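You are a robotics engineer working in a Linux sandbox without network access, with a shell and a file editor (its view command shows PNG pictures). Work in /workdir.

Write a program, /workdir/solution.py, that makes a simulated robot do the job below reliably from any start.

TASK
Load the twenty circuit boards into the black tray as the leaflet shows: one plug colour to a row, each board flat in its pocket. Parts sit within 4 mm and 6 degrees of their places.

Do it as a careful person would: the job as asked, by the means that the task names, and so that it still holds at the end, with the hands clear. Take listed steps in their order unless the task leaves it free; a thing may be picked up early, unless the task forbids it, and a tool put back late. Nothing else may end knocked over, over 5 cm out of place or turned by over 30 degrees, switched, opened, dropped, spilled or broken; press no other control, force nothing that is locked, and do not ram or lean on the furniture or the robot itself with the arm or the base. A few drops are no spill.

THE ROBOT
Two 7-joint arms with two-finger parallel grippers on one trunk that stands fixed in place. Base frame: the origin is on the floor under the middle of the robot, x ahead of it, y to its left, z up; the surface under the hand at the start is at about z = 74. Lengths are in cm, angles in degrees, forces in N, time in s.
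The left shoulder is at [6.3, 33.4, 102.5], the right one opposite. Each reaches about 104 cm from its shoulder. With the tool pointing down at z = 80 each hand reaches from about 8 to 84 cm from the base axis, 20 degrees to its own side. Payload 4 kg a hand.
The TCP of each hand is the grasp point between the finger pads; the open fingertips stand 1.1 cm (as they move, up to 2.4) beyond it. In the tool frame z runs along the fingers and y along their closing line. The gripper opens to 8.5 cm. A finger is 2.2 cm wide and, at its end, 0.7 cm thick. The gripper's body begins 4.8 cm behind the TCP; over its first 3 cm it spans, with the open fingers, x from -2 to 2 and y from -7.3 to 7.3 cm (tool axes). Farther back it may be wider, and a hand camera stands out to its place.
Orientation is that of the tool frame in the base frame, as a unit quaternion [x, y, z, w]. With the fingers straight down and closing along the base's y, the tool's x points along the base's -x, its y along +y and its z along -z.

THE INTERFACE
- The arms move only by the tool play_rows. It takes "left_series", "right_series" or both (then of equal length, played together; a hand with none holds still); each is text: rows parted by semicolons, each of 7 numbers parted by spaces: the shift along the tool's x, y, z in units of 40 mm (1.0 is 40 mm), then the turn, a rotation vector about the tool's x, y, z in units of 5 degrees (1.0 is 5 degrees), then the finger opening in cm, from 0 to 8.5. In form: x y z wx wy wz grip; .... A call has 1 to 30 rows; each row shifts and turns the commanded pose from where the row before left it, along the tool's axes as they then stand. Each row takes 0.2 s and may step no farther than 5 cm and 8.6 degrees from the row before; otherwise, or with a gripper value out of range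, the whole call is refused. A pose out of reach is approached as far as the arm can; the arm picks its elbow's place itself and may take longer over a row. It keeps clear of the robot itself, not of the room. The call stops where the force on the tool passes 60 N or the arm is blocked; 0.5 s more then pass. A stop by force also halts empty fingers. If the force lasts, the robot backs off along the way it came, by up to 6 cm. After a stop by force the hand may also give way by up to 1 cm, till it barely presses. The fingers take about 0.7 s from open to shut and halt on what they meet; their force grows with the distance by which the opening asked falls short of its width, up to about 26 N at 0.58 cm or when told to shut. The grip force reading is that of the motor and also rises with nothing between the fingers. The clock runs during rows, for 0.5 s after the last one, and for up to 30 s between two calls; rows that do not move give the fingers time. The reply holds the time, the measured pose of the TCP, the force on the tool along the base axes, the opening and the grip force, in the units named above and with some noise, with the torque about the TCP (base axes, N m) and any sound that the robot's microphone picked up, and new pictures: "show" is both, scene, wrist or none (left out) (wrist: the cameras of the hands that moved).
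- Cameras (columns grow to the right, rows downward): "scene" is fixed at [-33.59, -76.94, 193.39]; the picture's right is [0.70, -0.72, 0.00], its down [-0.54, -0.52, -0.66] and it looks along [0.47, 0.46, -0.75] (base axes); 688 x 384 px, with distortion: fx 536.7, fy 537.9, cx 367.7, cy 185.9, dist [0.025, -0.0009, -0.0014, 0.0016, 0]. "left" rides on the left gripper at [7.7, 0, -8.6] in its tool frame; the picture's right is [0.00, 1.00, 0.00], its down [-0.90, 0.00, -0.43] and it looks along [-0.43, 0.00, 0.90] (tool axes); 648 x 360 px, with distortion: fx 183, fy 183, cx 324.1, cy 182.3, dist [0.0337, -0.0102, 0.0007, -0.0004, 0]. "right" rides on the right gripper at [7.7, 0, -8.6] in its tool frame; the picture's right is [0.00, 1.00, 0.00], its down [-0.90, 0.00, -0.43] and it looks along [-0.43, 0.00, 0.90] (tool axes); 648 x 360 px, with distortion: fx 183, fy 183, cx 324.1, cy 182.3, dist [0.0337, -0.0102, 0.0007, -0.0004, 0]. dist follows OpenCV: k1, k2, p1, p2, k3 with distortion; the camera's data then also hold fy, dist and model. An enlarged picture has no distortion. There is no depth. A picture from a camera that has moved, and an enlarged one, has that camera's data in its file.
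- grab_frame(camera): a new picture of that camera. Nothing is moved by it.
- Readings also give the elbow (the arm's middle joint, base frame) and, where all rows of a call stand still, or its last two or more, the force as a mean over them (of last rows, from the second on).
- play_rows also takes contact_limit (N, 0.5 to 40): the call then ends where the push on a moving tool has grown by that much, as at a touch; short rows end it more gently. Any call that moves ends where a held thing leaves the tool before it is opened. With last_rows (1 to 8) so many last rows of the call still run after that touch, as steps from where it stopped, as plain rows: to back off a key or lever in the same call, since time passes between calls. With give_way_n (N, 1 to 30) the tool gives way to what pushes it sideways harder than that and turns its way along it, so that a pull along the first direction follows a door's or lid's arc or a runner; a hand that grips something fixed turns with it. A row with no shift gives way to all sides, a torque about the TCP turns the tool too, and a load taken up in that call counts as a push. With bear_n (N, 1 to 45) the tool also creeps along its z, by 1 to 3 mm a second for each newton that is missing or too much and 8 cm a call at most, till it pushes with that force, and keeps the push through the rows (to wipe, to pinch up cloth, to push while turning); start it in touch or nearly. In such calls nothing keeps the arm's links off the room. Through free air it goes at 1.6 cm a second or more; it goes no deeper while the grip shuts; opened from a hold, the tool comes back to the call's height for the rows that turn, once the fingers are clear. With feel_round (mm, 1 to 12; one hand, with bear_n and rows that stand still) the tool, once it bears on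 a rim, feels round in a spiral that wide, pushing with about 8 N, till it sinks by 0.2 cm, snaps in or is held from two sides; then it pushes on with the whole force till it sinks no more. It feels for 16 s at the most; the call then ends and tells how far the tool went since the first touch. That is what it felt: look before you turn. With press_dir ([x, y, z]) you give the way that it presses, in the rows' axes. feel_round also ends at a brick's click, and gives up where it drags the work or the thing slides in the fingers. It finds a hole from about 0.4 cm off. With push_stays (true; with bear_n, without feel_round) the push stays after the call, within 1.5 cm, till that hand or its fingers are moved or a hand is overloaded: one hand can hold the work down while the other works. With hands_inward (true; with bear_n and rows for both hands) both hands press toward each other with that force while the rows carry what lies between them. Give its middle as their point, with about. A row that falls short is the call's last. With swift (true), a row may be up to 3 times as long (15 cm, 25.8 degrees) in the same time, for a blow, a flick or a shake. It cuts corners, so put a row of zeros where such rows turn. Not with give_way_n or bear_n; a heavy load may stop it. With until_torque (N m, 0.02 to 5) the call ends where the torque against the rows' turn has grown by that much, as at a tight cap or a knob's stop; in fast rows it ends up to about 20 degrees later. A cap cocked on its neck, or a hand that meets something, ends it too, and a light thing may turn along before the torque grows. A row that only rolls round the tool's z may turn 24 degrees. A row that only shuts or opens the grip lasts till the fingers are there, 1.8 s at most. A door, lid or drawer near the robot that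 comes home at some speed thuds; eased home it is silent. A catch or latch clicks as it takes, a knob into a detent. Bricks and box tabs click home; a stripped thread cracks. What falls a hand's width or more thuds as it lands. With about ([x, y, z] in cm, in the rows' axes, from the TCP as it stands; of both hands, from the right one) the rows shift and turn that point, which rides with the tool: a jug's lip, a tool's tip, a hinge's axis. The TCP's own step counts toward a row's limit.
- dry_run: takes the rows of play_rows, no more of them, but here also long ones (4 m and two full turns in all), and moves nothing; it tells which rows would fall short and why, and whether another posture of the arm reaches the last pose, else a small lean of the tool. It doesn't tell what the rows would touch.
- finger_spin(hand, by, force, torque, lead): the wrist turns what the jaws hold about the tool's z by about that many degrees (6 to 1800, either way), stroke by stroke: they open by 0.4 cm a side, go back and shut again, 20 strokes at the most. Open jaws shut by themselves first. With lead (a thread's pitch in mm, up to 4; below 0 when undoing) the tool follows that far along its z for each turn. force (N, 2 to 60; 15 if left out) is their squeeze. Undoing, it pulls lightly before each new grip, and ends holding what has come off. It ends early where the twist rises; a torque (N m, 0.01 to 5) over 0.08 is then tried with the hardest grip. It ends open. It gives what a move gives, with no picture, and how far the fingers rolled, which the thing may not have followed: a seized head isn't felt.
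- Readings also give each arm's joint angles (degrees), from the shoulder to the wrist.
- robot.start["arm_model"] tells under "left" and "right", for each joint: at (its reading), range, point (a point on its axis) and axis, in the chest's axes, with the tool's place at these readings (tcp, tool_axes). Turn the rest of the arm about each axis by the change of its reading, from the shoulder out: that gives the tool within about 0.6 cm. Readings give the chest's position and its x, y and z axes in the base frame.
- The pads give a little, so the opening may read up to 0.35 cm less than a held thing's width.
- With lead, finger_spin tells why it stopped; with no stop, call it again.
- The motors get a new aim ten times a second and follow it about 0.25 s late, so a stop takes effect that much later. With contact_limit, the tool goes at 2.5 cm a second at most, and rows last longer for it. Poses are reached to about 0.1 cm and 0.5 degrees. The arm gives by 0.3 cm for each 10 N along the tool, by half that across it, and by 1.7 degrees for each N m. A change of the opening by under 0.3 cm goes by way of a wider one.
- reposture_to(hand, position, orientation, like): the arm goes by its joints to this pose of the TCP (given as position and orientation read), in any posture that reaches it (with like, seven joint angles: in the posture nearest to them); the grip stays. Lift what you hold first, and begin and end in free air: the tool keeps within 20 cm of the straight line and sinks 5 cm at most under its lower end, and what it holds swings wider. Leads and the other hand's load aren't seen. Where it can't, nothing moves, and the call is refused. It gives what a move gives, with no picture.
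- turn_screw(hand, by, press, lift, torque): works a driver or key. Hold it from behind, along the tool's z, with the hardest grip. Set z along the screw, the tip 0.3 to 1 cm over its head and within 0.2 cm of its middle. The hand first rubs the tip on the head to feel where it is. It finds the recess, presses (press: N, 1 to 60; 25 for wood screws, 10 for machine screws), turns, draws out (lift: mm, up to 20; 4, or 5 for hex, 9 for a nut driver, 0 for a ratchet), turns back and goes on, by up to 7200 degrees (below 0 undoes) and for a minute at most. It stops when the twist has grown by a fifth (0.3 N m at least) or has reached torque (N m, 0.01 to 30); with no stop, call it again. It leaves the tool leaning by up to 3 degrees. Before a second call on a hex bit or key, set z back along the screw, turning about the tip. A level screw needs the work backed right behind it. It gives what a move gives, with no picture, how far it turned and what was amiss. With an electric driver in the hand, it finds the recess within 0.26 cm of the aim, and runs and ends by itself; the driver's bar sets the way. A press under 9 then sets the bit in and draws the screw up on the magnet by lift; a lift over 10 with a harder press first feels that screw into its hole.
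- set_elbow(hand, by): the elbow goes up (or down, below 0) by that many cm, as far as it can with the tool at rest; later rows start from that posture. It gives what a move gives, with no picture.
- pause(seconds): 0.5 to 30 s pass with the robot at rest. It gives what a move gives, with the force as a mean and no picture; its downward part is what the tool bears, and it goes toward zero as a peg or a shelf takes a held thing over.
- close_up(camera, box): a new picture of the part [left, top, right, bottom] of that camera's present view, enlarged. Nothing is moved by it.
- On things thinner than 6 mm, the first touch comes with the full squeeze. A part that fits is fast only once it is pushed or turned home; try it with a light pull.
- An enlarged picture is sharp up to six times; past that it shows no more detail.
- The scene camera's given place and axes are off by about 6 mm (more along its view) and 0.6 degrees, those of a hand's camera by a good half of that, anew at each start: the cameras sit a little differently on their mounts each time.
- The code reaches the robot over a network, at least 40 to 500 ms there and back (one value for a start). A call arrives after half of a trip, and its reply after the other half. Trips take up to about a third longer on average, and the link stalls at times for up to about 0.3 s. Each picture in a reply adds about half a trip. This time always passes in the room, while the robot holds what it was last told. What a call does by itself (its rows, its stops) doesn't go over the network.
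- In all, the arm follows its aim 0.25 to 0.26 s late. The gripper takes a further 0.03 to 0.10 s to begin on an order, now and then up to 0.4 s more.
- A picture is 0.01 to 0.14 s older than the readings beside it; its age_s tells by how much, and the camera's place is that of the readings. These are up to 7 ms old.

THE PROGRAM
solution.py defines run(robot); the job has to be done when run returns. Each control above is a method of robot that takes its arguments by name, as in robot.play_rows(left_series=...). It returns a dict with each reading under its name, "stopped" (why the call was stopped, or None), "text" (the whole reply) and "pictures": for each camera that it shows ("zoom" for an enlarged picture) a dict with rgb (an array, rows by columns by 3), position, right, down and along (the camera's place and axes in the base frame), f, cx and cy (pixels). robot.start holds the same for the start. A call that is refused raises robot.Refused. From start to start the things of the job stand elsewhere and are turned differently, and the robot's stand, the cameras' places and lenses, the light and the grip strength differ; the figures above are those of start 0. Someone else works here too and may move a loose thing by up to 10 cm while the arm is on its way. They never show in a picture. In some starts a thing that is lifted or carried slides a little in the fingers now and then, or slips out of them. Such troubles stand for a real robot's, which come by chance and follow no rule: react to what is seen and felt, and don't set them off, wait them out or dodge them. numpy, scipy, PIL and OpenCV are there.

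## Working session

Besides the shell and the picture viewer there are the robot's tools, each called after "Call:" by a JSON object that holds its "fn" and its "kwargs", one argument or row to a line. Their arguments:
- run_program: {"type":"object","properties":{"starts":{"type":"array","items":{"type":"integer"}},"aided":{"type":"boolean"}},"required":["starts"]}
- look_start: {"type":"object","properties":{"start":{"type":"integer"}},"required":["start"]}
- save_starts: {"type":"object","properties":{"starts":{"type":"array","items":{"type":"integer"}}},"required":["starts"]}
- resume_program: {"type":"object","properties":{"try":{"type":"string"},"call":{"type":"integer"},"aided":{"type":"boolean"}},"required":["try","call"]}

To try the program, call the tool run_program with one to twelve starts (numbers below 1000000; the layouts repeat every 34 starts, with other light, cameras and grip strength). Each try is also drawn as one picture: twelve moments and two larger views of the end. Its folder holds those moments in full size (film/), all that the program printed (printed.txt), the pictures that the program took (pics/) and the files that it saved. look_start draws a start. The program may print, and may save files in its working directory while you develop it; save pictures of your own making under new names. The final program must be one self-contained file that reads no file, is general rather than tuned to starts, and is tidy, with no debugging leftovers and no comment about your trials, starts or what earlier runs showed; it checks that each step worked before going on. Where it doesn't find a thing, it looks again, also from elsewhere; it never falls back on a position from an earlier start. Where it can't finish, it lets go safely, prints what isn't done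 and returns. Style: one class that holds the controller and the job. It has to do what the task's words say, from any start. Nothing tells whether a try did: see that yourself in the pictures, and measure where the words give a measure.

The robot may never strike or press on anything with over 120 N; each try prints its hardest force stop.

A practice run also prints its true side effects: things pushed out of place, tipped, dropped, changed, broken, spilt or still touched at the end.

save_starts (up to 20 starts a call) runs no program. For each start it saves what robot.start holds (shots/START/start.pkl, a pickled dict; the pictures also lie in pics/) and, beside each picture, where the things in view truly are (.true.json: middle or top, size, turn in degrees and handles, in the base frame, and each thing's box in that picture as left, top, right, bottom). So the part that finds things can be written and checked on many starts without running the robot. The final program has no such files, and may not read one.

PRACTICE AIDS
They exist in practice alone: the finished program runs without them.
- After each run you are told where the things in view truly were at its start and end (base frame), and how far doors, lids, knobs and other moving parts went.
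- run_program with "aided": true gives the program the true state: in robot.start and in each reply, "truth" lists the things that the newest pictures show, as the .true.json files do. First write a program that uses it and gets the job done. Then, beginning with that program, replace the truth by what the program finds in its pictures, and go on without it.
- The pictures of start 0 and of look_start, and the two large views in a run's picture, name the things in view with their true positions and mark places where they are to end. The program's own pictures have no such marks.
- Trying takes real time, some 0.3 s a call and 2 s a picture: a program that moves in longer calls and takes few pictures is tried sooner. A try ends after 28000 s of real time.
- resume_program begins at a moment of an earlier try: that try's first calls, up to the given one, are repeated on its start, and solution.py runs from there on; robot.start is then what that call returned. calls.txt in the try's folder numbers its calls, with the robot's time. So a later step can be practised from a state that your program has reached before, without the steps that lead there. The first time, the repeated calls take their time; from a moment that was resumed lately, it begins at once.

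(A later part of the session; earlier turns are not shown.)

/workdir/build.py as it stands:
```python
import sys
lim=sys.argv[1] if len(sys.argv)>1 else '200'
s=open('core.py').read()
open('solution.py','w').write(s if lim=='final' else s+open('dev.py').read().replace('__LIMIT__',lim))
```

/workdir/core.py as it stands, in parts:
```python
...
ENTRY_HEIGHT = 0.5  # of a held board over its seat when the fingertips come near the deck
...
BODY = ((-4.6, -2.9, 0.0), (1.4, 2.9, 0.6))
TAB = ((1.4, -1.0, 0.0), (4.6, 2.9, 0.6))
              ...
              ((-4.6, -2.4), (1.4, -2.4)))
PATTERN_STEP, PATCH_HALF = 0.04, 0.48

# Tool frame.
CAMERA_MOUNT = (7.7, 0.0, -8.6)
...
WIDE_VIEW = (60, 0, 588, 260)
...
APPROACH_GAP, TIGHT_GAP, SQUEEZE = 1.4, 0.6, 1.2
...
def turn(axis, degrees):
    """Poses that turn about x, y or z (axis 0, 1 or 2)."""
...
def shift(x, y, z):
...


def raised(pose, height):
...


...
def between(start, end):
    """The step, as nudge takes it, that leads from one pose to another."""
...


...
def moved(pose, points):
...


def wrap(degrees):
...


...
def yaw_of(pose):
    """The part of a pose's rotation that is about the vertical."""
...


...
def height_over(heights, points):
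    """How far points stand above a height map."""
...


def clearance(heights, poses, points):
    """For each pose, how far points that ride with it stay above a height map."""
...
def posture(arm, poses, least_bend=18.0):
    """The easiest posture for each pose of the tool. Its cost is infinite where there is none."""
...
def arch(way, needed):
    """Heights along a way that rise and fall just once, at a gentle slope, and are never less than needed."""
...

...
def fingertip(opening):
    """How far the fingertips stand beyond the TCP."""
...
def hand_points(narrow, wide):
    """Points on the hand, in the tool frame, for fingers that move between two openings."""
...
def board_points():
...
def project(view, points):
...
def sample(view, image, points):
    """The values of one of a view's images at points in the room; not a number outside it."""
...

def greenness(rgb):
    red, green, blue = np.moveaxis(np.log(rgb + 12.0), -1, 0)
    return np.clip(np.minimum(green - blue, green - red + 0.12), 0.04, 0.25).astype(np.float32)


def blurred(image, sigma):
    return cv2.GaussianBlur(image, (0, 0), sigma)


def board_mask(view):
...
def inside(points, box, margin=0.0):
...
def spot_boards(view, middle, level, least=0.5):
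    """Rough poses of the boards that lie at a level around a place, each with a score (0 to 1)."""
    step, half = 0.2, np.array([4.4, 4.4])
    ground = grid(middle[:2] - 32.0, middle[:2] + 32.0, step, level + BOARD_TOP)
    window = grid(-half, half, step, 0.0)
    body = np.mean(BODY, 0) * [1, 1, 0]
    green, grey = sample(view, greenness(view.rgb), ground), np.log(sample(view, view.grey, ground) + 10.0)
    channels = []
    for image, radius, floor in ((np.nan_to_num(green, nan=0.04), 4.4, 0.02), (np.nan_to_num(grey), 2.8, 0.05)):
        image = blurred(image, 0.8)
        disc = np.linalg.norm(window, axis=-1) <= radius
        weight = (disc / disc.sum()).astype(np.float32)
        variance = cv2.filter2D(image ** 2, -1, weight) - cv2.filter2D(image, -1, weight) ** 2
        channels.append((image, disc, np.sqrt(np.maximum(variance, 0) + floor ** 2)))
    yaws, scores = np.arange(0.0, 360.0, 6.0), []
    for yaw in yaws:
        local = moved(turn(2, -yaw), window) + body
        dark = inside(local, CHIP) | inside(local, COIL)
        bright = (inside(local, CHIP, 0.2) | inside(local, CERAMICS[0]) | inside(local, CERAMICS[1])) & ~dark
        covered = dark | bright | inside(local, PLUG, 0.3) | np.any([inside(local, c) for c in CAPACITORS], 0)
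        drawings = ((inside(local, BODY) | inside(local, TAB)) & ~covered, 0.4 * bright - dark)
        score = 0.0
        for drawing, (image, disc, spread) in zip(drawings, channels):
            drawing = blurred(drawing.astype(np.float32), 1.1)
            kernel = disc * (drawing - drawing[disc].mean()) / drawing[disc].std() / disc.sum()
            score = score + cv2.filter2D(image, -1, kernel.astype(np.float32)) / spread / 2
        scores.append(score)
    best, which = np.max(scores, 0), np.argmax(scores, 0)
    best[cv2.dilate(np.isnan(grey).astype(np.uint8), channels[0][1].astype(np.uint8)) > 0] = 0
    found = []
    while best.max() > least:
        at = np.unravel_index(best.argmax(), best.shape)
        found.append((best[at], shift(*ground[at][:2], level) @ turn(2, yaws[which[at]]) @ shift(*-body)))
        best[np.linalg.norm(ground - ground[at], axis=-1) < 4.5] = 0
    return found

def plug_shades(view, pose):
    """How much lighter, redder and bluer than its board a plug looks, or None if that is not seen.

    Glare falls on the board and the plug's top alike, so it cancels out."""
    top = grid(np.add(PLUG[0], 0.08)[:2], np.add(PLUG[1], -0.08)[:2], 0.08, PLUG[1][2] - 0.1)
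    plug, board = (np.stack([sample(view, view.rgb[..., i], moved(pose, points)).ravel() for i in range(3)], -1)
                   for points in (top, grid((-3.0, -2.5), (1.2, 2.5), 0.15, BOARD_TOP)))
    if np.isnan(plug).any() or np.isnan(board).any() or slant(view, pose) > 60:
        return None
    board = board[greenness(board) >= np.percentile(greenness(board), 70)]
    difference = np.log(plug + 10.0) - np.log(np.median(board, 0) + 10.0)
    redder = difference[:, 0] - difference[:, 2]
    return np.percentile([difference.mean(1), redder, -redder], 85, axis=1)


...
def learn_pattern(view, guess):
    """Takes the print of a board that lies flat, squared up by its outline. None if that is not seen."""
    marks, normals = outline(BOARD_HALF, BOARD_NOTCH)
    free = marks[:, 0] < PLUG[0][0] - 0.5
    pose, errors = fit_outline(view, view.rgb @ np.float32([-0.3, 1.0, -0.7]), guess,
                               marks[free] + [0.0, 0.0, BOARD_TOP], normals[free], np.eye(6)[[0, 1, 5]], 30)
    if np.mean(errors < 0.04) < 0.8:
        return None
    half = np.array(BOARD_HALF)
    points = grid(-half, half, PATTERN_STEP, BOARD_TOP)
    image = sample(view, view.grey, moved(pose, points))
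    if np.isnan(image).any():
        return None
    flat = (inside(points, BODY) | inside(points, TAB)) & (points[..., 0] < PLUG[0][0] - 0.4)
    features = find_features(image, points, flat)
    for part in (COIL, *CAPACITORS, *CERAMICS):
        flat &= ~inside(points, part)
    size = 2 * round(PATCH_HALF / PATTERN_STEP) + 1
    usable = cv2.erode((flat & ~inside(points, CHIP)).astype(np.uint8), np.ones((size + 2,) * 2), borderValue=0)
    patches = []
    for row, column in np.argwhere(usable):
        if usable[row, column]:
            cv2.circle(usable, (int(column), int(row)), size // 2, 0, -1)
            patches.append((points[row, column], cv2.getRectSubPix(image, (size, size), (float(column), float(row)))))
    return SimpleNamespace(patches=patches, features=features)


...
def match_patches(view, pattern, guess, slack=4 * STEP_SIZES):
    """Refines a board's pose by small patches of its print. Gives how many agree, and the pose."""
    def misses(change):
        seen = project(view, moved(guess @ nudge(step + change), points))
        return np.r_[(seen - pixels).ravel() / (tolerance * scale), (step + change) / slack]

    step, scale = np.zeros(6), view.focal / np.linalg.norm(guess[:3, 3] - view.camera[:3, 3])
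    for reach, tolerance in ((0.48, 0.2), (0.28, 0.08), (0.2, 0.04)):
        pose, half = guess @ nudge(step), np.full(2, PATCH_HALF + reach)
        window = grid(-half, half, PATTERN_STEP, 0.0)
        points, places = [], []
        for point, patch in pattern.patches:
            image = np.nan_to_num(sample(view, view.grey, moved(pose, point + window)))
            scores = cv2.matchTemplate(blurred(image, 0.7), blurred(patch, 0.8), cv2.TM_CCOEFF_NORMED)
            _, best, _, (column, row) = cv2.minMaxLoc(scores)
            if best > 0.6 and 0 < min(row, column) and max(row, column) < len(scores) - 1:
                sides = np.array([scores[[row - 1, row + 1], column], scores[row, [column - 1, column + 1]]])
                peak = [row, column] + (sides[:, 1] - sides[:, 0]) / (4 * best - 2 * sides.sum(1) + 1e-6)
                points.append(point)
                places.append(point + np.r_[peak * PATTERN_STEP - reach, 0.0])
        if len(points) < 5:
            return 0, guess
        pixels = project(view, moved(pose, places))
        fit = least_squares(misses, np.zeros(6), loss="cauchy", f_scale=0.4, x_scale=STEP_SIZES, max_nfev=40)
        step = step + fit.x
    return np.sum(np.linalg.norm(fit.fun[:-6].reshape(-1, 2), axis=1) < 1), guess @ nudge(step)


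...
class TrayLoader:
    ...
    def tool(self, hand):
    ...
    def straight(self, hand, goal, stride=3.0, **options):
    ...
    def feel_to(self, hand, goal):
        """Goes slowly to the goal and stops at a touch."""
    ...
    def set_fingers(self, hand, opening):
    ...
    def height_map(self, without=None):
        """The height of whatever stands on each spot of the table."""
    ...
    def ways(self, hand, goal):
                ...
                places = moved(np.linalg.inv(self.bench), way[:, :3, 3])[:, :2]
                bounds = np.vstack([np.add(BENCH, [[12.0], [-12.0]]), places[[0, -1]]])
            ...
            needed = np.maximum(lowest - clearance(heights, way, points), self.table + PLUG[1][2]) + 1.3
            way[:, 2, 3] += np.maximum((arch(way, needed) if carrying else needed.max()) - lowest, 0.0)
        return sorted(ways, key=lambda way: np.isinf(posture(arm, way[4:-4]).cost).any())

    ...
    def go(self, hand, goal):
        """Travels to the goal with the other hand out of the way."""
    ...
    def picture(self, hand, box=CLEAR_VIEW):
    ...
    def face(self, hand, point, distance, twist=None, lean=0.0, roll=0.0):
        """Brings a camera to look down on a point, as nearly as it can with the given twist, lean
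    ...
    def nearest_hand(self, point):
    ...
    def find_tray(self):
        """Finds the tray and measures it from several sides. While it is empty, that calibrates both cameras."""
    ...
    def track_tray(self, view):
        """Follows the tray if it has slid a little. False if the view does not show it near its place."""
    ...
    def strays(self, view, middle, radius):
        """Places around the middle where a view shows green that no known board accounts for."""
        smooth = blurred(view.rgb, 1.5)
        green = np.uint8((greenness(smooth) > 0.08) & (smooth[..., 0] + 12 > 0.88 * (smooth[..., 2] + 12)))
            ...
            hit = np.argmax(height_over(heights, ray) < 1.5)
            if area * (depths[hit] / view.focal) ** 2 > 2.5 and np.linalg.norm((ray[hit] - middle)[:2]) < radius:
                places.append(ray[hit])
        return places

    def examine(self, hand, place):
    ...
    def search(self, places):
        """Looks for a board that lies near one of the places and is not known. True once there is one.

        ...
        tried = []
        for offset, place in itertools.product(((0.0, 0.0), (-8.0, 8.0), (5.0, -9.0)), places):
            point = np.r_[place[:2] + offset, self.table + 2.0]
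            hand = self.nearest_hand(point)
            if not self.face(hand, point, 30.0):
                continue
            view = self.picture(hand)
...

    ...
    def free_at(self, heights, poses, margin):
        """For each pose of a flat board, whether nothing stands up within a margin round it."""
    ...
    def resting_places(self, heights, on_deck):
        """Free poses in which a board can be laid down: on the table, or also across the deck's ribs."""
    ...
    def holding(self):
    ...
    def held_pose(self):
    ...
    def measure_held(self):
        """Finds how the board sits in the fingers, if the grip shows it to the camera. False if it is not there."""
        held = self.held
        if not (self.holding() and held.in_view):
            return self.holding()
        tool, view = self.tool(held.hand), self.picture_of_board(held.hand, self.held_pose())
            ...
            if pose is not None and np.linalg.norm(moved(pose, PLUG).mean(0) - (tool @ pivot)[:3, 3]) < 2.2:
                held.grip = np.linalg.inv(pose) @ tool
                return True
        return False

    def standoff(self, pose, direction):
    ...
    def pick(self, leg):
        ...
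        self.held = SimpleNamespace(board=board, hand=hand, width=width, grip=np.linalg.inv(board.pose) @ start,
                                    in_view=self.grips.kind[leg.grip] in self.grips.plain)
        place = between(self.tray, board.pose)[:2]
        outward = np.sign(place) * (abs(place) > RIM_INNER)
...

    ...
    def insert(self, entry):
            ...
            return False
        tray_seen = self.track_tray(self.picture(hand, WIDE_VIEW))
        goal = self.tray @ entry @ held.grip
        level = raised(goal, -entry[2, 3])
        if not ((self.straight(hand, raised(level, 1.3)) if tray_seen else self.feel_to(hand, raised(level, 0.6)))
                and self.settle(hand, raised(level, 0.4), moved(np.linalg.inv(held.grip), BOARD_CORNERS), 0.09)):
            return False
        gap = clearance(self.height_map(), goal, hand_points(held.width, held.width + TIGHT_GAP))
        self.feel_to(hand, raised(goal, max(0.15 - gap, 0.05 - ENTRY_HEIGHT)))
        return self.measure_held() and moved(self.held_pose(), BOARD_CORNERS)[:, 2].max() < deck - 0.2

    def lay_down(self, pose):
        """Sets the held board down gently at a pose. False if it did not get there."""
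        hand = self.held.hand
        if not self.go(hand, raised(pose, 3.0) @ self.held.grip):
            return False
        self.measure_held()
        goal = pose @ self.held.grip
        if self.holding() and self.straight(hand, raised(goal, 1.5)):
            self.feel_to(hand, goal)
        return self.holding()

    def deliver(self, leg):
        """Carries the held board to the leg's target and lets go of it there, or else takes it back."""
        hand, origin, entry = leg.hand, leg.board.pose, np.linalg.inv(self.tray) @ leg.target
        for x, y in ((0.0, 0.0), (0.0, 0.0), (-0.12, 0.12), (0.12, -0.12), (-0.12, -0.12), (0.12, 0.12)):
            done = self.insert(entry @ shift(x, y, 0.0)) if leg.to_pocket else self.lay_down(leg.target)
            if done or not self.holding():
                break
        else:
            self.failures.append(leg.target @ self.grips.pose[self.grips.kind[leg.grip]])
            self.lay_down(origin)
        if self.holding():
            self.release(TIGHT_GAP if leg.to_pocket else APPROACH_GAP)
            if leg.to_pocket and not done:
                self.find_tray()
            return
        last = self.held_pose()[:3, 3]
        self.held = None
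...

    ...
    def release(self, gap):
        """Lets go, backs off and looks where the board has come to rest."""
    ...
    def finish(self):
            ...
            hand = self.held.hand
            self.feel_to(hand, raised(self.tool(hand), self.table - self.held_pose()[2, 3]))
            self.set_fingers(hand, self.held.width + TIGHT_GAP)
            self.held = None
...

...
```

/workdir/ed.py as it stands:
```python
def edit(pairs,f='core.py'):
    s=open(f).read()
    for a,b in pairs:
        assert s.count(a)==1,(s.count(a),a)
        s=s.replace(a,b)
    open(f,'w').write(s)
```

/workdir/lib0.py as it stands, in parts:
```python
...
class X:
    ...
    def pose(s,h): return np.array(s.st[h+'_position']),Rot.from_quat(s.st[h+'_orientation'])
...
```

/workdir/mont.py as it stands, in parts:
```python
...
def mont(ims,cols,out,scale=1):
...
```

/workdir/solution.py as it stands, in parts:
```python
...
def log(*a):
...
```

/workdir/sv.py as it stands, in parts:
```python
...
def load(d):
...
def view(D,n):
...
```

```bash
cd /workdir && cat > e9.py <<'E'
from ed import edit
edit([
('''    Glare falls on the board and the plug's top alike, so it cancels out."""''',
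 '''    Glare falls on the board and the plug's top alike, so it cancels out. What is burnt out is lighter than it reads."""'''),
('''    return np.percentile([difference.mean(1), redder, -redder], 85, axis=1)''',
 '''    return np.percentile([difference.mean(1) + 0.15 * (plug.mean(1) > BURNT_OUT), redder, -redder], 85, axis=1)'''),
('''            scores = cv2.matchTemplate(blurred(image, 0.7), blurred(patch, 0.8), cv2.TM_CCOEFF_NORMED)
''','''            burnt = np.mean(image > BURNT_OUT)
            if burnt > 0.1:
                patch = np.minimum(patch, np.float32(np.quantile(patch, max(1.0 - burnt, 0.3))))
            scores = cv2.matchTemplate(blurred(image, 0.7), blurred(patch, 0.8), cv2.TM_CCOEFF_NORMED)
'''),
('''PATTERN_STEP, PATCH_HALF = 0.04, 0.48
''','''PATTERN_STEP, PATCH_HALF = 0.04, 0.48
BURNT_OUT = 246  # the grey level over which a picture shows no detail
'''),
],f='core.py')
E
python3 e9.py && cat > t28.py <<'E'
import sys,re,numpy as np,cv2
import core as N, core_v6 as O
from sv import load,view
np.set_printoptions(precision=2,suppress=True,linewidth=200)
for d in sys.argv[1:]:
    D=load(d); R=[]
    for l in open(d+'/log.txt'):
        m=re.search(r'fits view(\d+) \[([\d, ]*)\] P\((\S+) (\S+) (\S+) y(\S+) t(\S+)\)',l)
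        if not m or max(map(int,m.group(2).split(',')))>44 or float(m.group(7))>1.5: continue
        v=view(D,int(m.group(1))); x,y,z,a=map(float,m.groups()[2:6]); P=N.shift(x,y,z)@N.turn(2,a); rgb=v.rgb; r=[]
        for g in (1,1.1,1.2,1.35):
            v.rgb=np.minimum(rgb*g,255); v.grey=v.rgb.mean(2)
            for M in (O,N):
                s,p=M.match_patches(v,D['pattern'],P@N.shift(.15,-.1,0)@N.turn(2,2)); e=abs(N.moved(p,N.BOARD_CORNERS)-N.moved(P,N.BOARD_CORNERS))
                r.append((s,e[:,:2].max(),e[:,2].max()))
        R.append(r)
    R=np.array(R); print(d,len(R))
    for k in range(8): print('ON'[k%2],k//2,np.percentile(R[:,k,0],[0,5,10,25,50]),(R[:,k,0]<8).sum(),np.percentile(R[R[:,k,0]>=8,k,1],[50,90,100]),np.percentile(R[R[:,k,0]>=8,k,2],[50,90,100]))
E
OMP_NUM_THREADS=1 python3 t28.py runs/019_start104 runs/013_start1; OMP_NUM_THREADS=1 python3 t27.py | grep -v "orange\|blue"
```

```text
runs/019_start104 36
O 0 [10.   17.   20.5  24.75 38.  ] 0 [0.01 0.01 0.01] [0.03 0.06 0.09]
N 0 [29.   30.75 35.   40.   42.  ] 0 [0.01 0.01 0.02] [0.03 0.05 0.08]
O 1 [ 0.    2.25 12.   14.   18.5 ] 3 [0.01 0.02 0.03] [0.04 0.08 0.17]
N 1 [26.  30.  32.5 39.  40. ] 0 [0.01 0.01 0.02] [0.03 0.06 0.09]
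O 2 [ 0.   0.   8.  11.  12.5] 3 [0.01 0.03 0.05] [0.06 0.1  0.14]
N 2 [26.  30.  33.5 39.  40. ] 0 [0.01 0.01 0.02] [0.03 0.06 0.09]
O 3 [ 0.   0.   1.5  8.  10.5] 7 [0.02 0.03 0.04] [0.06 0.12 0.14]
N 3 [27. 29. 32. 38. 40.] 0 [0.01 0.02 0.04] [0.04 0.06 0.1 ]
runs/013_start1 26
O 0 [33.  33.  35.5 41.5 43. ] 0 [0.01 0.01 0.01] [0.02 0.04 0.04]
N 0 [33.  33.  35.5 41.5 43. ] 0 [0.01 0.01 0.01] [0.02 0.04 0.04]
O 1 [33.  33.  35.5 41.5 43. ] 0 [0.01 0.01 0.01] [0.02 0.04 0.05]
N 1 [32.   33.   35.5  40.75 43.  ] 0 [0.01 0.01 0.01] [0.02 0.04 0.05]
O 2 [33.  33.  35.5 41.5 43. ] 0 [0.01 0.01 0.01] [0.02 0.04 0.08]
N 2 [32.   32.25 35.5  41.5  43.  ] 0 [0.01 0.01 0.01] [0.02 0.04 0.05]
O 3 [20. 33. 34. 40. 43.] 0 [0.01 0.02 0.03] [0.02 0.06 0.09]
N 3 [30.   32.25 35.5  39.   42.  ] 0 [0.01 0.01 0.02] [0.02 0.04 0.05]
gain 0
white 1138 [-0.07  0.15  0.33  0.56  0.69] [-0.05 -0.05 -0.01  0.08  1.18] [-0.74  0.03  0.08  0.17  0.27] 2 [('013_start4', 92), ('013_start4', 93)]
black 502 [-0.86 -0.8  -0.47 -0.05  0.06] [-0.07 -0.05  0.02  0.12  0.18] [0.03 0.05 0.1  0.14 0.16] 0 []
gain 1
white 1138 [-0.07  0.17  0.36  0.6   0.69] [-0.08 -0.05 -0.01  0.08  1.2 ] [-0.75  0.03  0.08  0.19  0.27] 2 [('013_start4', 92), ('013_start4', 93)]
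black 502 [-0.87 -0.81 -0.47 -0.05  0.06] [-0.08 -0.05  0.02  0.12  0.18] [0.02 0.05 0.1  0.15 0.16] 0 []
gain 2
white 1138 [-0.08  0.15  0.35  0.59  0.63] [-0.1  -0.06 -0.01  0.08  1.21] [-0.73  0.01  0.08  0.2   0.27] 2 [('013_start4', 92), ('013_start4', 93)]
black 502 [-0.87 -0.81 -0.47 -0.04  0.07] [-0.1  -0.05  0.02  0.13  0.18] [-0.09  0.05  0.1   0.15  0.16] 1 [('019_start104', 197)]
```

```bash
cd /workdir && cat > t29.py <<'E'
import sys,re,numpy as np,cv2
import core as C
from sv import load,view
from mont import mont
np.set_printoptions(precision=2,suppress=True,linewidth=200)
ims=[]
for d,p in (('019_start104',(34.9,-38.1)),('019_start108',(28.9,53.3)),('019_start122',(38.6,42.5)),('019_start126',(28.9,-50.8)),('025_start228',(28.9,-50.8))):
    D=load('runs/'+d); P=np.r_[p,74.1]; row=[]
    print(d,'pattern median',np.median([q for _,q in D['pattern'].patches]))
    for n in range(14,32):
        v=view(D,n); px=C.project(v,P)
        if (px>30).all() and (px<np.array(v.rgb.shape[1::-1])-30).all():
            S=[s for s,q in C.spot_boards(v,P,D['tray'][2,3]-4.5,0.25) if np.linalg.norm(q[:2,3]-p)<3]
            print('  ',n,px.round(),(v.camera[:3,3]-P).round(),np.array(S))
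            row.append(cv2.resize(cv2.getRectSubPix(np.uint8(v.rgb[...,::-1]),(130,130),tuple(map(float,px))),(160,160)))
    ims+=(row+[np.zeros((160,160,3),np.uint8)]*4)[:4]
mont(ims,8,'v/a.png')
E
OMP_NUM_THREADS=1 python3 t29.py
```

```text
019_start104 pattern median 154.21382
   25 [549. 206.] [23. -4. 35.] [0.35]
   26 [333. 243.] [-0. -4. 35.] [0.4]
   27 [477. 292.] [ 11. -16.  35.] [0.26]
019_start108 pattern median 130.82033
   18 [159.  37.] [ 18. -10.  34.] [0.35]
   22 [249. 190.] [ 7.  3. 35.] [0.47]
019_start122 pattern median 154.2385
   16 [100.  83.] [ 20. -11.  34.] [0.39]
   17 [352.  79.] [ -3. -11.  35.] [0.67 0.28]
   18 [244. 200.] [ 8.  1. 35.] [0.49]
   21 [106. 258.] [19. 15. 35.] [0.47]
019_start126 pattern median 191.4359
   27 [501.  33.] [17. 12. 35.] [0.37 0.26]
   31 [384. 181.] [ 6. -1. 34.] [0.49 0.3 ]
025_start228 pattern median 190.38712
   27 [506.  36.] [18. 12. 35.] [0.36]
   30 [617. 110.] [28. -1. 35.] [0.33]
   31 [385. 182.] [ 6. -1. 35.] [0.48 0.32]
```

View /workdir/v/a.png

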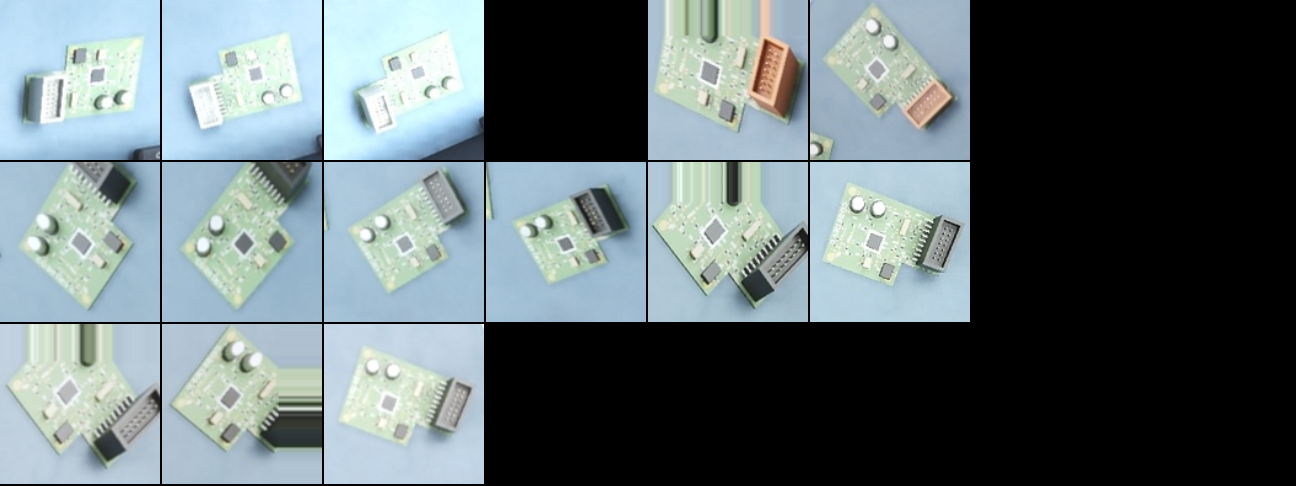

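```bash
cd /workdir && cat > e10.py <<'E'
from ed import edit
edit([
('''def greenness(rgb):
    red, green, blue = np.moveaxis(np.log(rgb + 12.0), -1, 0)
    return np.clip(np.minimum(green - blue, green - red + 0.12), 0.04, 0.25).astype(np.float32)
''','''def greenness(rgb):
    red, green, blue = np.moveaxis(np.log(rgb + 12.0), -1, 0)
    return np.clip(np.minimum(green - blue, green - red + 0.12), 0.04, 0.25).astype(np.float32)


def warmth(rgb):
    """Low on the blue mat and high on a board, even where glare has paled its green."""
    return np.clip(np.log((rgb[..., 0] + 12.0) / (rgb[..., 2] + 12.0)), -0.25, 0.0).astype(np.float32)
'''),
('''    green, grey = sample(view, greenness(view.rgb), ground), np.log(sample(view, view.grey, ground) + 10.0)
    channels = []
    for image, radius, floor in ((np.nan_to_num(green, nan=0.04), 4.4, 0.02), (np.nan_to_num(grey), 2.8, 0.05)):
        image = blurred(image, 0.8)
''','''    green, warm, grey = (sample(view, image, ground) for image in (greenness(view.rgb), warmth(view.rgb), view.grey))
    channels = []
    for image, radius, floor in ((green, 4.4, 0.02), (warm, 4.4, 0.02), (np.log(grey + 10.0), 2.8, 0.05)):
        image = blurred(np.nan_to_num(image), 0.8)
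'''),
('''        drawings = ((inside(local, BODY) | inside(local, TAB)) & ~covered, 0.4 * bright - dark)
        score = 0.0
        for drawing, (image, disc, spread) in zip(drawings, channels):
''','''        bare, fits = (inside(local, BODY) | inside(local, TAB)) & ~covered, []
        for drawing, (image, disc, spread) in zip((bare, bare, 0.4 * bright - dark), channels):
'''),
('''            score = score + cv2.filter2D(image, -1, kernel.astype(np.float32)) / spread / 2
        scores.append(score)
''','''            fits.append(cv2.filter2D(image, -1, kernel.astype(np.float32)) / spread)
        scores.append((np.maximum(fits[0], fits[1]) + fits[2]) / 2)
'''),
],f='core.py')
E
python3 e10.py && cat > t30.py <<'E'
import sys,re,glob,pickle,numpy as np,cv2
import core as C
from sv import load,view
from multiprocessing import Pool
cv2.setNumThreads(1)
def one(d):
    D=load(d); T=[]; table=D['tray'][2,3]-4.5
    for l in open(d+'/log.txt'):
        m=re.match(r' *board <\w+ P\((\S+) (\S+) \S+ y(\S+) .*> (\S+)',l)
        if m: T.append(list(map(float,m.groups())))
    T=np.array(T); best=np.zeros(len(T)); yaw=np.zeros(len(T)); extra=[]
    for n in range(14,32):
        v=view(D,n); ray=v.camera[:3,:3]@np.r_[(np.array(v.rgb.shape[1::-1])/2-v.centre)/v.focal,1]; P=v.camera[:3,3]+ray*(table-v.camera[2,3])/ray[2]
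        for s,q in C.spot_boards(v,P,table,0.42):
            if C.plug_shades(v,q) is None or (abs(C.between(D['tray'],q)[:2])<np.add(C.RIM_OUTER,1)).all(): continue
            e=np.linalg.norm(T[:,:2]-q[:2,3],axis=1); k=e.argmin()
            if e[k]<3.5:
                if s>best[k]: best[k]=s; yaw[k]=abs(C.wrap(C.yaw_of(q)-T[k,2]))
            else: extra.append('v%d(%.0f,%.0f):%.2f'%(n,*q[:2,3],s))
    return '%s n%d old %.2f new %.2f yaw %.0f %s'%(d[5:],len(T),T[:,3].min(),best.min(),yaw.max(),' '.join(extra))
if __name__=='__main__':
    for r in Pool(2).imap(one,sorted(glob.glob('runs/01[3679]*')+glob.glob('runs/025*'))): print(r)
E
OMP_NUM_THREADS=1 timeout 570 python3 t30.py
```

```text
013_start1 n20 old 0.55 new 0.56 yaw 6 
013_start12 n20 old 0.60 new 0.59 yaw 6 v24(93,-23):0.43 v26(45,-35):0.42
013_start16 n20 old 0.58 new 0.58 yaw 6 v23(54,-15):0.42
013_start2 n19 old 0.64 new 0.63 yaw 6 v14(36,19):0.43 v19(42,59):0.42 v26(43,-63):0.45 v29(67,-67):0.45
013_start22 n20 old 0.57 new 0.56 yaw 6 v19(45,66):0.44 v23(56,-25):0.43 v25(56,-25):0.44 v28(62,-38):0.44
013_start4 n20 old 0.51 new 0.53 yaw 6 v19(53,68):0.42 v24(103,-34):0.42
013_start7 n20 old 0.53 new 0.58 yaw 6 v25(69,-43):0.42 v26(23,-26):0.43 v26(70,-43):0.43 v27(23,-40):0.43
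013_start8 n20 old 0.53 new 0.55 yaw 6 v14(38,43):0.43 v15(53,42):0.45 v18(37,43):0.45
016_start19 n20 old 0.57 new 0.59 yaw 6 v24(95,-16):0.43
016_start20 n20 old 0.58 new 0.58 yaw 0 v23(100,-18):0.42
016_start21 n20 old 0.65 new 0.66 yaw 6 v21(84,68):0.42 v27(69,-52):0.44
016_start23 n20 old 0.52 new 0.52 yaw 6 v16(54,27):0.43 v24(91,-26):0.42 v28(69,-58):0.45 v29(69,-58):0.44 v29(106,-74):0.42
016_start24 n20 old 0.56 new 0.58 yaw 6 v24(94,-18):0.43 v27(49,-47):0.43
016_start25 n20 old 0.60 new 0.58 yaw 6 v22(35,60):0.43 v24(91,-16):0.43 v26(29,-27):0.43
016_start26 n20 old 0.55 new 0.54 yaw 6 v25(60,-29):0.43 v29(79,-57):0.42
017_start24 n20 old 0.57 new 0.58 yaw 6 v24(94,-18):0.42 v27(49,-47):0.43
017_start27 n20 old 0.56 new 0.55 yaw 6 v24(92,-28):0.42
017_start28 n20 old 0.54 new 0.54 yaw 6 v20(80,49):0.44 v22(23,46):0.43 v22(48,73):0.43 v24(94,-17):0.43
017_start29 n20 old 0.53 new 0.59 yaw 6 v22(43,68):0.43 v22(36,59):0.43 v24(91,-21):0.43 v26(32,-25):0.43 v29(61,-54):0.46
017_start30 n20 old 0.52 new 0.52 yaw 6 v25(48,-22):0.42
017_start31 n20 old 0.53 new 0.58 yaw 6 v22(48,73):0.43 v24(100,-16):0.42 v31(23,-43):0.43
017_start32 n20 old 0.55 new 0.57 yaw 6 v17(34,27):0.43 v24(91,-21):0.43
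017_start33 n20 old 0.54 new 0.58 yaw 6 v21(50,55):0.44
019_start104 n19 old 0.51 new 0.58 yaw 0 v15(71,19):0.43 v17(36,18):0.46 v24(98,-33):0.45 v24(97,-42):0.44 v24(98,-45):0.43 v25(35,-38):0.56 v26(35,-38):0.63 v27(35,-38):0.53 v29(67,-67):0.47 v29(87,-76):0.44
019_start108 n19 old 0.56 new 0.59 yaw 0 v22(29,53):0.53 v22(33,54):0.44 v24(94,-21):0.44 v27(62,-56):0.44 v30(62,-56):0.45 v30(56,-47):0.42
019_start113 n20 old 0.55 new 0.56 yaw 6 v22(33,61):0.45 v23(100,-15):0.44 v27(45,-29):0.43
019_start117 n20 old 0.60 new 0.59 yaw 6 v17(37,21):0.43 v22(38,50):0.44 v24(72,-45):0.43 v24(98,-26):0.42
019_start122 n19 old 0.55 new 0.61 yaw 6 v15(68,32):0.42 v18(39,43):0.58 v21(39,43):0.57 v25(58,-43):0.42
019_start126 n19 old 0.52 new 0.60 yaw 6 v24(94,-18):0.43 v31(29,-51):0.60
019_start129 n20 old 0.55 new 0.56 yaw 6 v24(92,-28):0.42
019_start131 n20 old 0.51 new 0.53 yaw 6 v24(91,-21):0.43 v29(61,-54):0.44
025_start204 n20 old 0.55 new 0.54 yaw 6 
025_start206 n20 old 0.57 new 0.59 yaw 6 v24(98,-33):0.43 v24(97,-45):0.43 v29(67,-67):0.44
025_start228 n19 old 0.51 new 0.58 yaw 6 v24(94,-18):0.42 v27(49,-47):0.44 v31(29,-51):0.58
025_start239 n20 old 0.65 new 0.64 yaw 6 v22(48,63):0.43 v24(102,-39):0.42
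025_start248 n20 old 0.54 new 0.59 yaw 6 v18(23,45):0.42 v20(89,68):0.42 v22(48,68):0.42
025_start257 n20 old 0.54 new 0.51 yaw 6 v24(95,-16):0.42
025_start284 n20 old 0.57 new 0.57 yaw 6 v24(93,-22):0.42 v27(45,-35):0.43
025_start287 n20 old 0.55 new 0.57 yaw 6 v22(39,50):0.42 v22(48,63):0.42 v24(72,-45):0.44 v24(98,-26):0.43 v29(116,-75):0.42
```

```bash
cd /workdir && cat > e11.py <<'E'
from ed import edit
edit([
('''PATTERN_STEP, PATCH_HALF = 0.04, 0.48
''','''HANGING = 7.5  # how much lower a board reaches when it hangs from its plug
PATTERN_STEP, PATCH_HALF = 0.04, 0.48
'''),
('''    if np.isnan(image).any():
        return None
    flat = ''','''    if np.isnan(image).any() or np.mean(image > BURNT_OUT) > 0.25:
        return None
    flat = '''),
('''            way[:, 2, 3] += np.maximum((arch(way, needed) if carrying else needed.max()) - lowest, 0.0)
''','''            level = arch(way, needed) + self.held.droop if carrying else needed.max()
            way[:, 2, 3] += np.maximum(level - lowest, 0.0)
'''),
('''        """Places around the middle where a view shows green that no known board accounts for."""
''','''        """Places around the middle where a view shows a board's green or shape, but none is known to lie."""
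'''),
('''            if area * (depths[hit] / view.focal) ** 2 > 2.5 and np.linalg.norm((ray[hit] - middle)[:2]) < radius:
                places.append(ray[hit])
        return places
''','''            if area * (depths[hit] / view.focal) ** 2 > 2.5:
                places.append(ray[hit])
        shapes = [moved(pose, BODY).mean(0) for _, pose in spot_boards(view, middle, self.table)]
        places += [place for place in shapes if height_over(heights, place) > 0.0]
        return [place for place in places if np.linalg.norm((place - middle)[:2]) < radius]
'''),
('''        for offset, place in itertools.product(((0.0, 0.0), (-8.0, 8.0), (5.0, -9.0)), places):
            point = np.r_[place[:2] + offset, self.table + 2.0]
            hand = self.nearest_hand(point)
            if not self.face(hand, point, 30.0):
''','''        for (*offset, lean), place in itertools.product(((0, 0, 0), (-8, 8, 25), (5, -9, 0)), places):
            point = np.r_[place[:2] + offset, self.table + 2.0]
            hand = self.nearest_hand(point)
            if not self.face(hand, point, 30.0, lean=lean):
'''),
('''        """Finds how the board sits in the fingers, if the grip shows it to the camera. False if it is not there."""
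''','''        """Finds how the board sits in the fingers, if the grip shows it to the camera.

        False if it is gone, or has swung out of sight; then it is taken to hang down."""
'''),
('''                held.grip = np.linalg.inv(pose) @ tool
                return True
        return False
''','''                held.grip, held.droop = np.linalg.inv(pose) @ tool, 0.0
                return True
        held.droop = HANGING
        return False

    def room_at(self, poses):
        """How far the hand would stay above everything with the held board at each of the poses."""
        held = self.held
        return clearance(self.height_map(), poses @ held.grip, hand_points(held.width, held.width + TIGHT_GAP))
'''),
('''                                    in_view=self.grips.kind[leg.grip] in self.grips.plain)
''','''                                    in_view=self.grips.kind[leg.grip] in self.grips.plain, droop=0.0)
'''),
('''        tray_seen = self.track_tray(self.picture(hand, WIDE_VIEW))
        goal = self.tray @ entry @ held.grip
        level = raised(goal, -entry[2, 3])
        if not ((self.straight''','''        tray_seen = self.track_tray(self.picture(hand, WIDE_VIEW))
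        goal, room = self.tray @ entry @ held.grip, self.room_at(self.tray @ entry)
        level = raised(goal, -entry[2, 3])
        if not (room > -ENTRY_HEIGHT
                and (self.straight'''),
('''        gap = clearance(self.height_map(), goal, hand_points(held.width, held.width + TIGHT_GAP))
        self.feel_to(hand, raised(goal, max(0.15 - gap, 0.05 - ENTRY_HEIGHT)))
''','''        self.feel_to(hand, raised(goal, max(0.15 - room, 0.05 - ENTRY_HEIGHT)))
'''),
('''        hand = self.held.hand
        if not self.go(hand, raised(pose, 3.0) @ self.held.grip):
            return False
        self.measure_held()
        goal = pose @ self.held.grip
        if self.holding() and self.straight(hand, raised(goal, 1.5)):
            self.feel_to(hand, goal)
        return self.holding()

    def deliver(self, leg):
        """Carries the held board to the leg's target and lets go of it there, or else takes it back."""
''','''        held, hand = self.held, self.held.hand
        if not (self.go(hand, raised(pose, 3.0 + held.droop) @ held.grip) and self.measure_held()
                and self.room_at(pose) > -1.0 and self.straight(hand, raised(pose, 1.5) @ held.grip)):
            return False
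        self.feel_to(hand, pose @ held.grip)
        return self.holding()

    def lower_held(self):
        """Lowers the held board right where it is, until it touches."""
        hand = self.held.hand
        self.feel_to(hand, raised(self.tool(hand), self.table - moved(self.held_pose(), board_points())[:, 2].min()))

    def lay_aside(self):
        """Sets the held board down at a free place nearby that suits the grip, or else where it came from."""
        held = self.held
        places = self.resting_places(self.height_map(), on_deck=False)
        cost = (posture(self.arms[held.hand], places @ held.grip).cost + np.where(self.room_at(places) < 0.0, np.inf, 0)
                + np.linalg.norm(places[:, :3, 3] - self.bench[:3, 3], axis=1) / 10
                + 2.0 * ~self.free_at(self.height_map(), places, 4.0))
        if not self.lay_down(places[cost.argmin()] if np.isfinite(cost).any() else held.board.pose) and self.holding():
            self.lower_held()

    def deliver(self, leg):
        """Carries the held board to the leg's target, or else aside, and lets go. Searches for it if it is lost."""
'''),
('''            if done or not self.holding():
                break
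        else:
            self.failures.append(leg.target @ self.grips.pose[self.grips.kind[leg.grip]])
            self.lay_down(origin)
        if self.holding():
            self.release(TIGHT_GAP if leg.to_pocket else APPROACH_GAP)
            if leg.to_pocket and not done:
                self.find_tray()
            return
''','''            askew = not done and (self.held.droop or self.room_at(leg.target) < -ENTRY_HEIGHT)
            if done or askew or not self.holding():
                break
        if self.holding() and not done:
            self.failures.append(leg.target @ self.grips.pose[self.grips.kind[leg.grip]])
            self.lay_aside()
        if self.holding():
            self.release(TIGHT_GAP if leg.to_pocket else APPROACH_GAP)
            if leg.to_pocket and not (done or askew):
                self.find_tray()
            return
'''),
('''            self.feel_to(hand, raised(self.tool(hand), self.table - self.held_pose()[2, 3]))
            self.set_fingers''','''            self.lower_held()
            self.set_fingers'''),
('''    Glare falls on the board and the plug's top alike, so it cancels out. What is burnt out is lighter than it reads."""''',
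 '''    Glare falls on both alike, so it cancels out. A plug that is burnt out is lighter than it reads."""'''),
],f='core.py')
E
python3 e11.py && awk 'length>120' core.py; python3 -c "import core"; cat > exp5.py <<'E'

class Dev(Dev):
    """Practice only: pivots the board in the fingers by loosening the grip on the way."""
    rng = None; loosen = False; last = None; swings = 0
    def deliver(self, leg):
        if self.rng is None: self.rng = np.random.default_rng(int(self.tray[0, 3] * 1000))
        seated = sum(b.pocket is not None for b in self.boards)
        if leg.to_pocket and seated != self.last:
            self.swings += 1
            hand, width = leg.hand, self.held.width
            if self.rng.random() < 0.5:
                # turn the hand about the plug with the board's end on the table
                pivot = shift(0.0, 0.0, fingertip(width) - 0.5); T = self.tool(hand)
                angle = self.rng.uniform(35, 60)
                cand = [T @ pivot @ turn(1, s * angle) @ np.linalg.inv(pivot) for s in (1, -1)]
                goal = min(cand, key=lambda t: (t @ np.linalg.inv(self.held.grip))[2, 3])
                log("DROP pivot", angle)
                if clearance(self.height_map(), goal, hand_points(width, width)) > 0.5 and np.isfinite(posture(self.arms[hand], goal).cost):
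                    self.straight(hand, goal); self.straight(hand, raised(T, 3.0))
            else:
                self.straight(hand, raised(self.tool(hand), self.rng.uniform(2, 8)))
                o = self.readings[hand + "_opening"] + self.rng.uniform(-0.06, 0.02)
                log("DROP loosen", o)
                self.set_fingers(hand, o); self.set_fingers(hand, max(width - SQUEEZE, 0.0))
        self.last = seated
        return super().deliver(leg)
E
python3 build.py 16 && cat exp5.py >> solution.py
```

```text
(no output)
```

Call:
{"fn": "run_program", "kwargs": {
  "starts": [104,228,3]
}}

```text
start 104: the program ran to its end; ended at 1010 s after 532 calls; force stops 0; side effects: none; picture: runs/026_start104/film.png
truly, at the start (base frame, cm): white-plug board middle [63.6, -66.3, 75.1], turned -119.0 degrees; white-plug board middle [70.7, -52.8, 75.1], turned -152.0 degrees; white-plug board middle [34.9, -38.1, 75.1], turned -93.0 degrees; white-plug board middle [67.2, 19.1, 75.1], turned -112.0 degrees; white-plug board middle [43.4, -51.8, 75.1], turned 69.0 degrees; orange-plug board middle [75.3, -39.3, 75.1], turned -109.0 degrees; orange-plug board middle [32.7, 17.0, 75.1], turned -86.0 degrees; orange-plug board middle [27.7, 34.0, 75.1], turned -83.0 degrees; orange-plug board middle [44.9, 56.2, 75.1], turned -171.0 degrees; orange-plug board middle [39.4, -63.1, 75.1], turned -95.0 degrees; blue-plug board middle [52.1, 21.7, 75.2], turned 17.0 degrees; blue-plug board middle [55.8, -37.9, 75.2], turned -116.0 degrees; blue-plug board middle [80.5, 20.1, 75.2], turned 103.0 degrees; blue-plug board middle [55.3, -49.2, 75.2], turned -169.0 degrees; blue-plug board middle [31.3, -50.3, 75.2], turned 104.0 degrees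; black-plug board middle [27.1, -64.3, 75.2], turned 135.0 degrees
truly, at the end (base frame, cm): white-plug board middle [71.9, -10.0, 78.2], turned -90.0 degrees; white-plug board middle [71.9, -2.7, 78.2], turned -90.0 degrees; white-plug board middle [72.0, -24.7, 78.2], turned -90.0 degrees; white-plug board middle [72.1, 4.8, 78.2], turned -90.0 degrees; white-plug board middle [72.0, -17.4, 78.2], turned -90.0 degrees; orange-plug board middle [60.7, -10.1, 78.2], turned -90.0 degrees; orange-plug board middle [31.9, 14.9, 75.1], turned -137.0 degrees; orange-plug board middle [60.7, -24.6, 78.2], turned -89.0 degrees; orange-plug board middle [44.9, 56.2, 75.1], turned -171.0 degrees; orange-plug board middle [60.9, -17.3, 78.2], turned -89.0 degrees; blue-plug board middle [52.1, 21.7, 75.2], turned 17.0 degrees; blue-plug board middle [55.8, -37.9, 75.2], turned -116.0 degrees; blue-plug board middle [80.5, 20.1, 75.2], turned 103.0 degrees; blue-plug board middle [55.3, -49.2, 75.2], turned -169.0 degrees; blue-plug board middle [31.3, -50.3, 75.2], turned 104.0 degrees; black-plug board middle [27.1, -64.3, 75.2], turned 135.0 degrees
limit
picks 17 calls 532 pics 137 sim 1007 real 605 cpu 104

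start 228: the program ran to its end; ended at 888 s after 567 calls; force stops 0; side effects: none; picture: runs/026_start228/film.png
truly, at the start (base frame, cm): white-plug board middle [62.1, -55.7, 75.1], turned 131.0 degrees; white-plug board middle [45.6, -25.8, 75.1], turned 166.0 degrees; white-plug board middle [30.5, -23.1, 75.1], turned 148.0 degrees; white-plug board middle [66.8, 35.9, 75.1], turned 1.0 degrees; white-plug board middle [39.0, -36.8, 75.1], turned 106.0 degrees; orange-plug board middle [70.3, -25.5, 75.1], turned 66.0 degrees; orange-plug board middle [30.2, 32.3, 75.1], turned 3.0 degrees; orange-plug board middle [40.6, 33.4, 75.1], turned -52.0 degrees; orange-plug board middle [31.6, 61.9, 75.1], turned 161.0 degrees; orange-plug board middle [45.2, -48.1, 75.1], turned -89.0 degrees; blue-plug board middle [46.7, 58.7, 75.2], turned -78.0 degrees; blue-plug board middle [57.3, -25.1, 75.2], turned 104.0 degrees; blue-plug board middle [59.8, 65.3, 75.2], turned 81.0 degrees; blue-plug board middle [60.4, -38.1, 75.2], turned 165.0 degrees; blue-plug board middle [26.3, -37.5, 75.2], turned -146.0 degrees; black-plug board middle [28.9, -50.8, 75.2], turned 38.0 degrees
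truly, at the end (base frame, cm): white-plug board middle [71.9, 4.9, 78.2], turned -90.0 degrees; white-plug board middle [72.0, -2.2, 78.2], turned -90.0 degrees; white-plug board middle [72.0, 19.6, 78.2], turned -90.0 degrees; white-plug board middle [72.0, 12.1, 78.2], turned -90.0 degrees; white-plug board middle [71.9, -9.6, 78.2], turned -90.0 degrees; orange-plug board middle [60.7, -2.5, 78.2], turned -90.0 degrees; orange-plug board middle [60.7, 19.8, 78.2], turned -90.0 degrees; orange-plug board middle [40.6, 33.4, 75.1], turned -52.0 degrees; orange-plug board middle [60.7, 12.3, 78.2], turned -90.0 degrees; orange-plug board middle [60.8, -9.8, 78.2], turned -91.0 degrees; blue-plug board middle [46.7, 58.7, 75.2], turned -78.0 degrees; blue-plug board middle [57.3, -25.1, 75.2], turned 104.0 degrees; blue-plug board middle [59.8, 65.3, 75.2], turned 81.0 degrees; blue-plug board middle [60.4, -38.1, 75.2], turned 165.0 degrees; blue-plug board middle [26.3, -37.5, 75.2], turned -146.0 degrees; black-plug board middle [28.9, -50.8, 75.2], turned 38.0 degrees
limit
picks 17 calls 567 pics 144 sim 888 real 582 cpu 107

start 3: the program ran to its end; ended at 764 s after 514 calls; force stops 0; side effects: none; picture: runs/026_start3/film.png
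truly, at the start (base frame, cm): white-plug board middle [64.0, -45.7, 75.1], turned 178.0 degrees; white-plug board middle [49.9, -20.8, 75.1], turned -158.0 degrees; white-plug board middle [39.0, -20.4, 75.1], turned -31.0 degrees; white-plug board middle [73.0, 38.5, 75.1], turned 102.0 degrees; white-plug board middle [54.0, -39.5, 75.1], turned 80.0 degrees; orange-plug board middle [74.4, -45.7, 75.1], turned 26.0 degrees; orange-plug board middle [40.6, 38.1, 75.1], turned 152.0 degrees; orange-plug board middle [54.9, 37.2, 75.1], turned 87.0 degrees; orange-plug board middle [39.9, 62.4, 75.1], turned 139.0 degrees; orange-plug board middle [51.6, -50.8, 75.1], turned -170.0 degrees; blue-plug board middle [52.3, 69.7, 75.2], turned 78.0 degrees; blue-plug board middle [73.5, -19.8, 75.2], turned 55.0 degrees; blue-plug board middle [78.7, 67.2, 75.2], turned -42.0 degrees; blue-plug board middle [68.3, -32.7, 75.2], turned -110.0 degrees; blue-plug board middle [38.8, -35.2, 75.2], turned -62.0 degrees; black-plug board middle [40.2, -47.4, 75.2], turned -114.0 degrees
truly, at the end (base frame, cm): white-plug board middle [81.9, 2.7, 78.2], turned -90.0 degrees; white-plug board middle [82.0, 10.0, 78.2], turned -90.0 degrees; white-plug board middle [82.0, 24.7, 78.2], turned -90.0 degrees; white-plug board middle [81.9, 17.3, 78.2], turned -90.0 degrees; white-plug board middle [81.9, -4.7, 78.2], turned -90.0 degrees; orange-plug board middle [70.7, 2.7, 78.2], turned -90.0 degrees; orange-plug board middle [70.6, 17.3, 78.2], turned -91.0 degrees; orange-plug board middle [70.8, 10.0, 78.2], turned -90.0 degrees; orange-plug board middle [70.8, 24.8, 78.2], turned -90.0 degrees; orange-plug board middle [70.7, -4.7, 78.2], turned -90.0 degrees;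 blue-plug board middle [52.3, 69.7, 75.2], turned 78.0 degrees; blue-plug board middle [73.5, -19.8, 75.2], turned 55.0 degrees; blue-plug board middle [78.7, 67.2, 75.2], turned -42.0 degrees; blue-plug board middle [68.3, -32.7, 75.2], turned -110.0 degrees; blue-plug board middle [38.8, -35.2, 75.2], turned -62.0 degrees; black-plug board middle [40.2, -47.4, 75.2], turned -114.0 degrees
limit
picks 17 calls 514 pics 134 sim 764 real 511 cpu 83
```

```bash
cd /workdir && for s in 104 228 3; do echo == $s; python3 ev.py 026_start$s 130 9999 'DROP|STOP|=measure_held False|=lay_down|^ *search|^ *find_tray|=plan_turn|dgrip \[.* -?[1-9]\d\.' | cut -c1-125; python3 odd.py runs/026_start$s | head -1; done
```

```text
== 104
168 search [[ 41.5 -51.6 74.0]]
215 DROP pivot 42.1206189044482
281 DROP loosen 3.554614055177382
291 =measure_held False
295 search arr(4, 3)
400 DROP loosen 3.41823128994293
409 =measure_held False
413 search arr(5, 3)
520 DROP pivot 48.73208920796386
577 DROP loosen 3.480959742777125
587 =measure_held False
591 search arr(3, 3)
686 DROP loosen 3.41156192735191
695 =measure_held False
699 search arr(4, 3)
750 =measure_held False
850 DROP loosen 3.5556389967414
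860 =measure_held False
864 search arr(5, 3)
972 DROP pivot 52.4329766630149
1028 DROP loosen 3.464400372807717
1037 =measure_held False
1041 search arr(4, 3)
== runs/026_start104 boards 21 maxF 1.8
== 228
174 search [[ 37.4 -37.4 74.1]]
225 DROP pivot 38.0379402653116
280 DROP loosen 3.433622133587176
289 =measure_held False
293 search arr(3, 3)
394 DROP pivot 50.12147858584015
448 DROP loosen 3.457249822757634
457 =measure_held False
461 search arr(4, 3)
598 DROP loosen 3.407655382960165
607 =measure_held False
611 search arr(5, 3)
728 DROP pivot 40.1752685208555
783 DROP loosen 3.495580976369362
792 =measure_held False
796 search arr(3, 3)
900 DROP loosen 1.777052173353516
909 =measure_held False
913 search arr(4, 3)
1016 DROP pivot 49.9555221332769
1017 #508 t795.9 play_rows left rows9 [31.6 59.4 80.2] F [-0.8 -0.3 -0.8] o 2.3 g 0.0 STOP row 7 (left hand): the held thing 
1026 =measure_held False
1030 search arr(5, 3)
1083 =measure_held False
== runs/026_start228 boards 21 maxF 4.0
== 3
173 DROP loosen 3.522505424706307
182 =measure_held False
186 search arr(5, 3)
252 #160 t243.0 play_rows left rows22 [77.5 19.0 85.7 ] F [ 0.2 3.5 -0.3] o 2.3 g 0.0 STOP row 19 (left hand): the held thing
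257 search arr(5, 3)
367 =lay_down True
460 DROP pivot 55.79532536215186
518 DROP loosen 3.447394530043636
528 =measure_held False
532 search arr(4, 3)
632 DROP pivot 42.761179713263
687 DROP pivot 54.8710255400229
741 DROP loosen 3.433643811648504
751 =measure_held False
755 search arr(5, 3)
872 DROP pivot 44.23385024034556
926 DROP pivot 49.60986845543914
981 DROP loosen 1.71509387921571
990 =measure_held False
994 search arr(4, 3)
== runs/026_start3 boards 20 maxF 3.5
```

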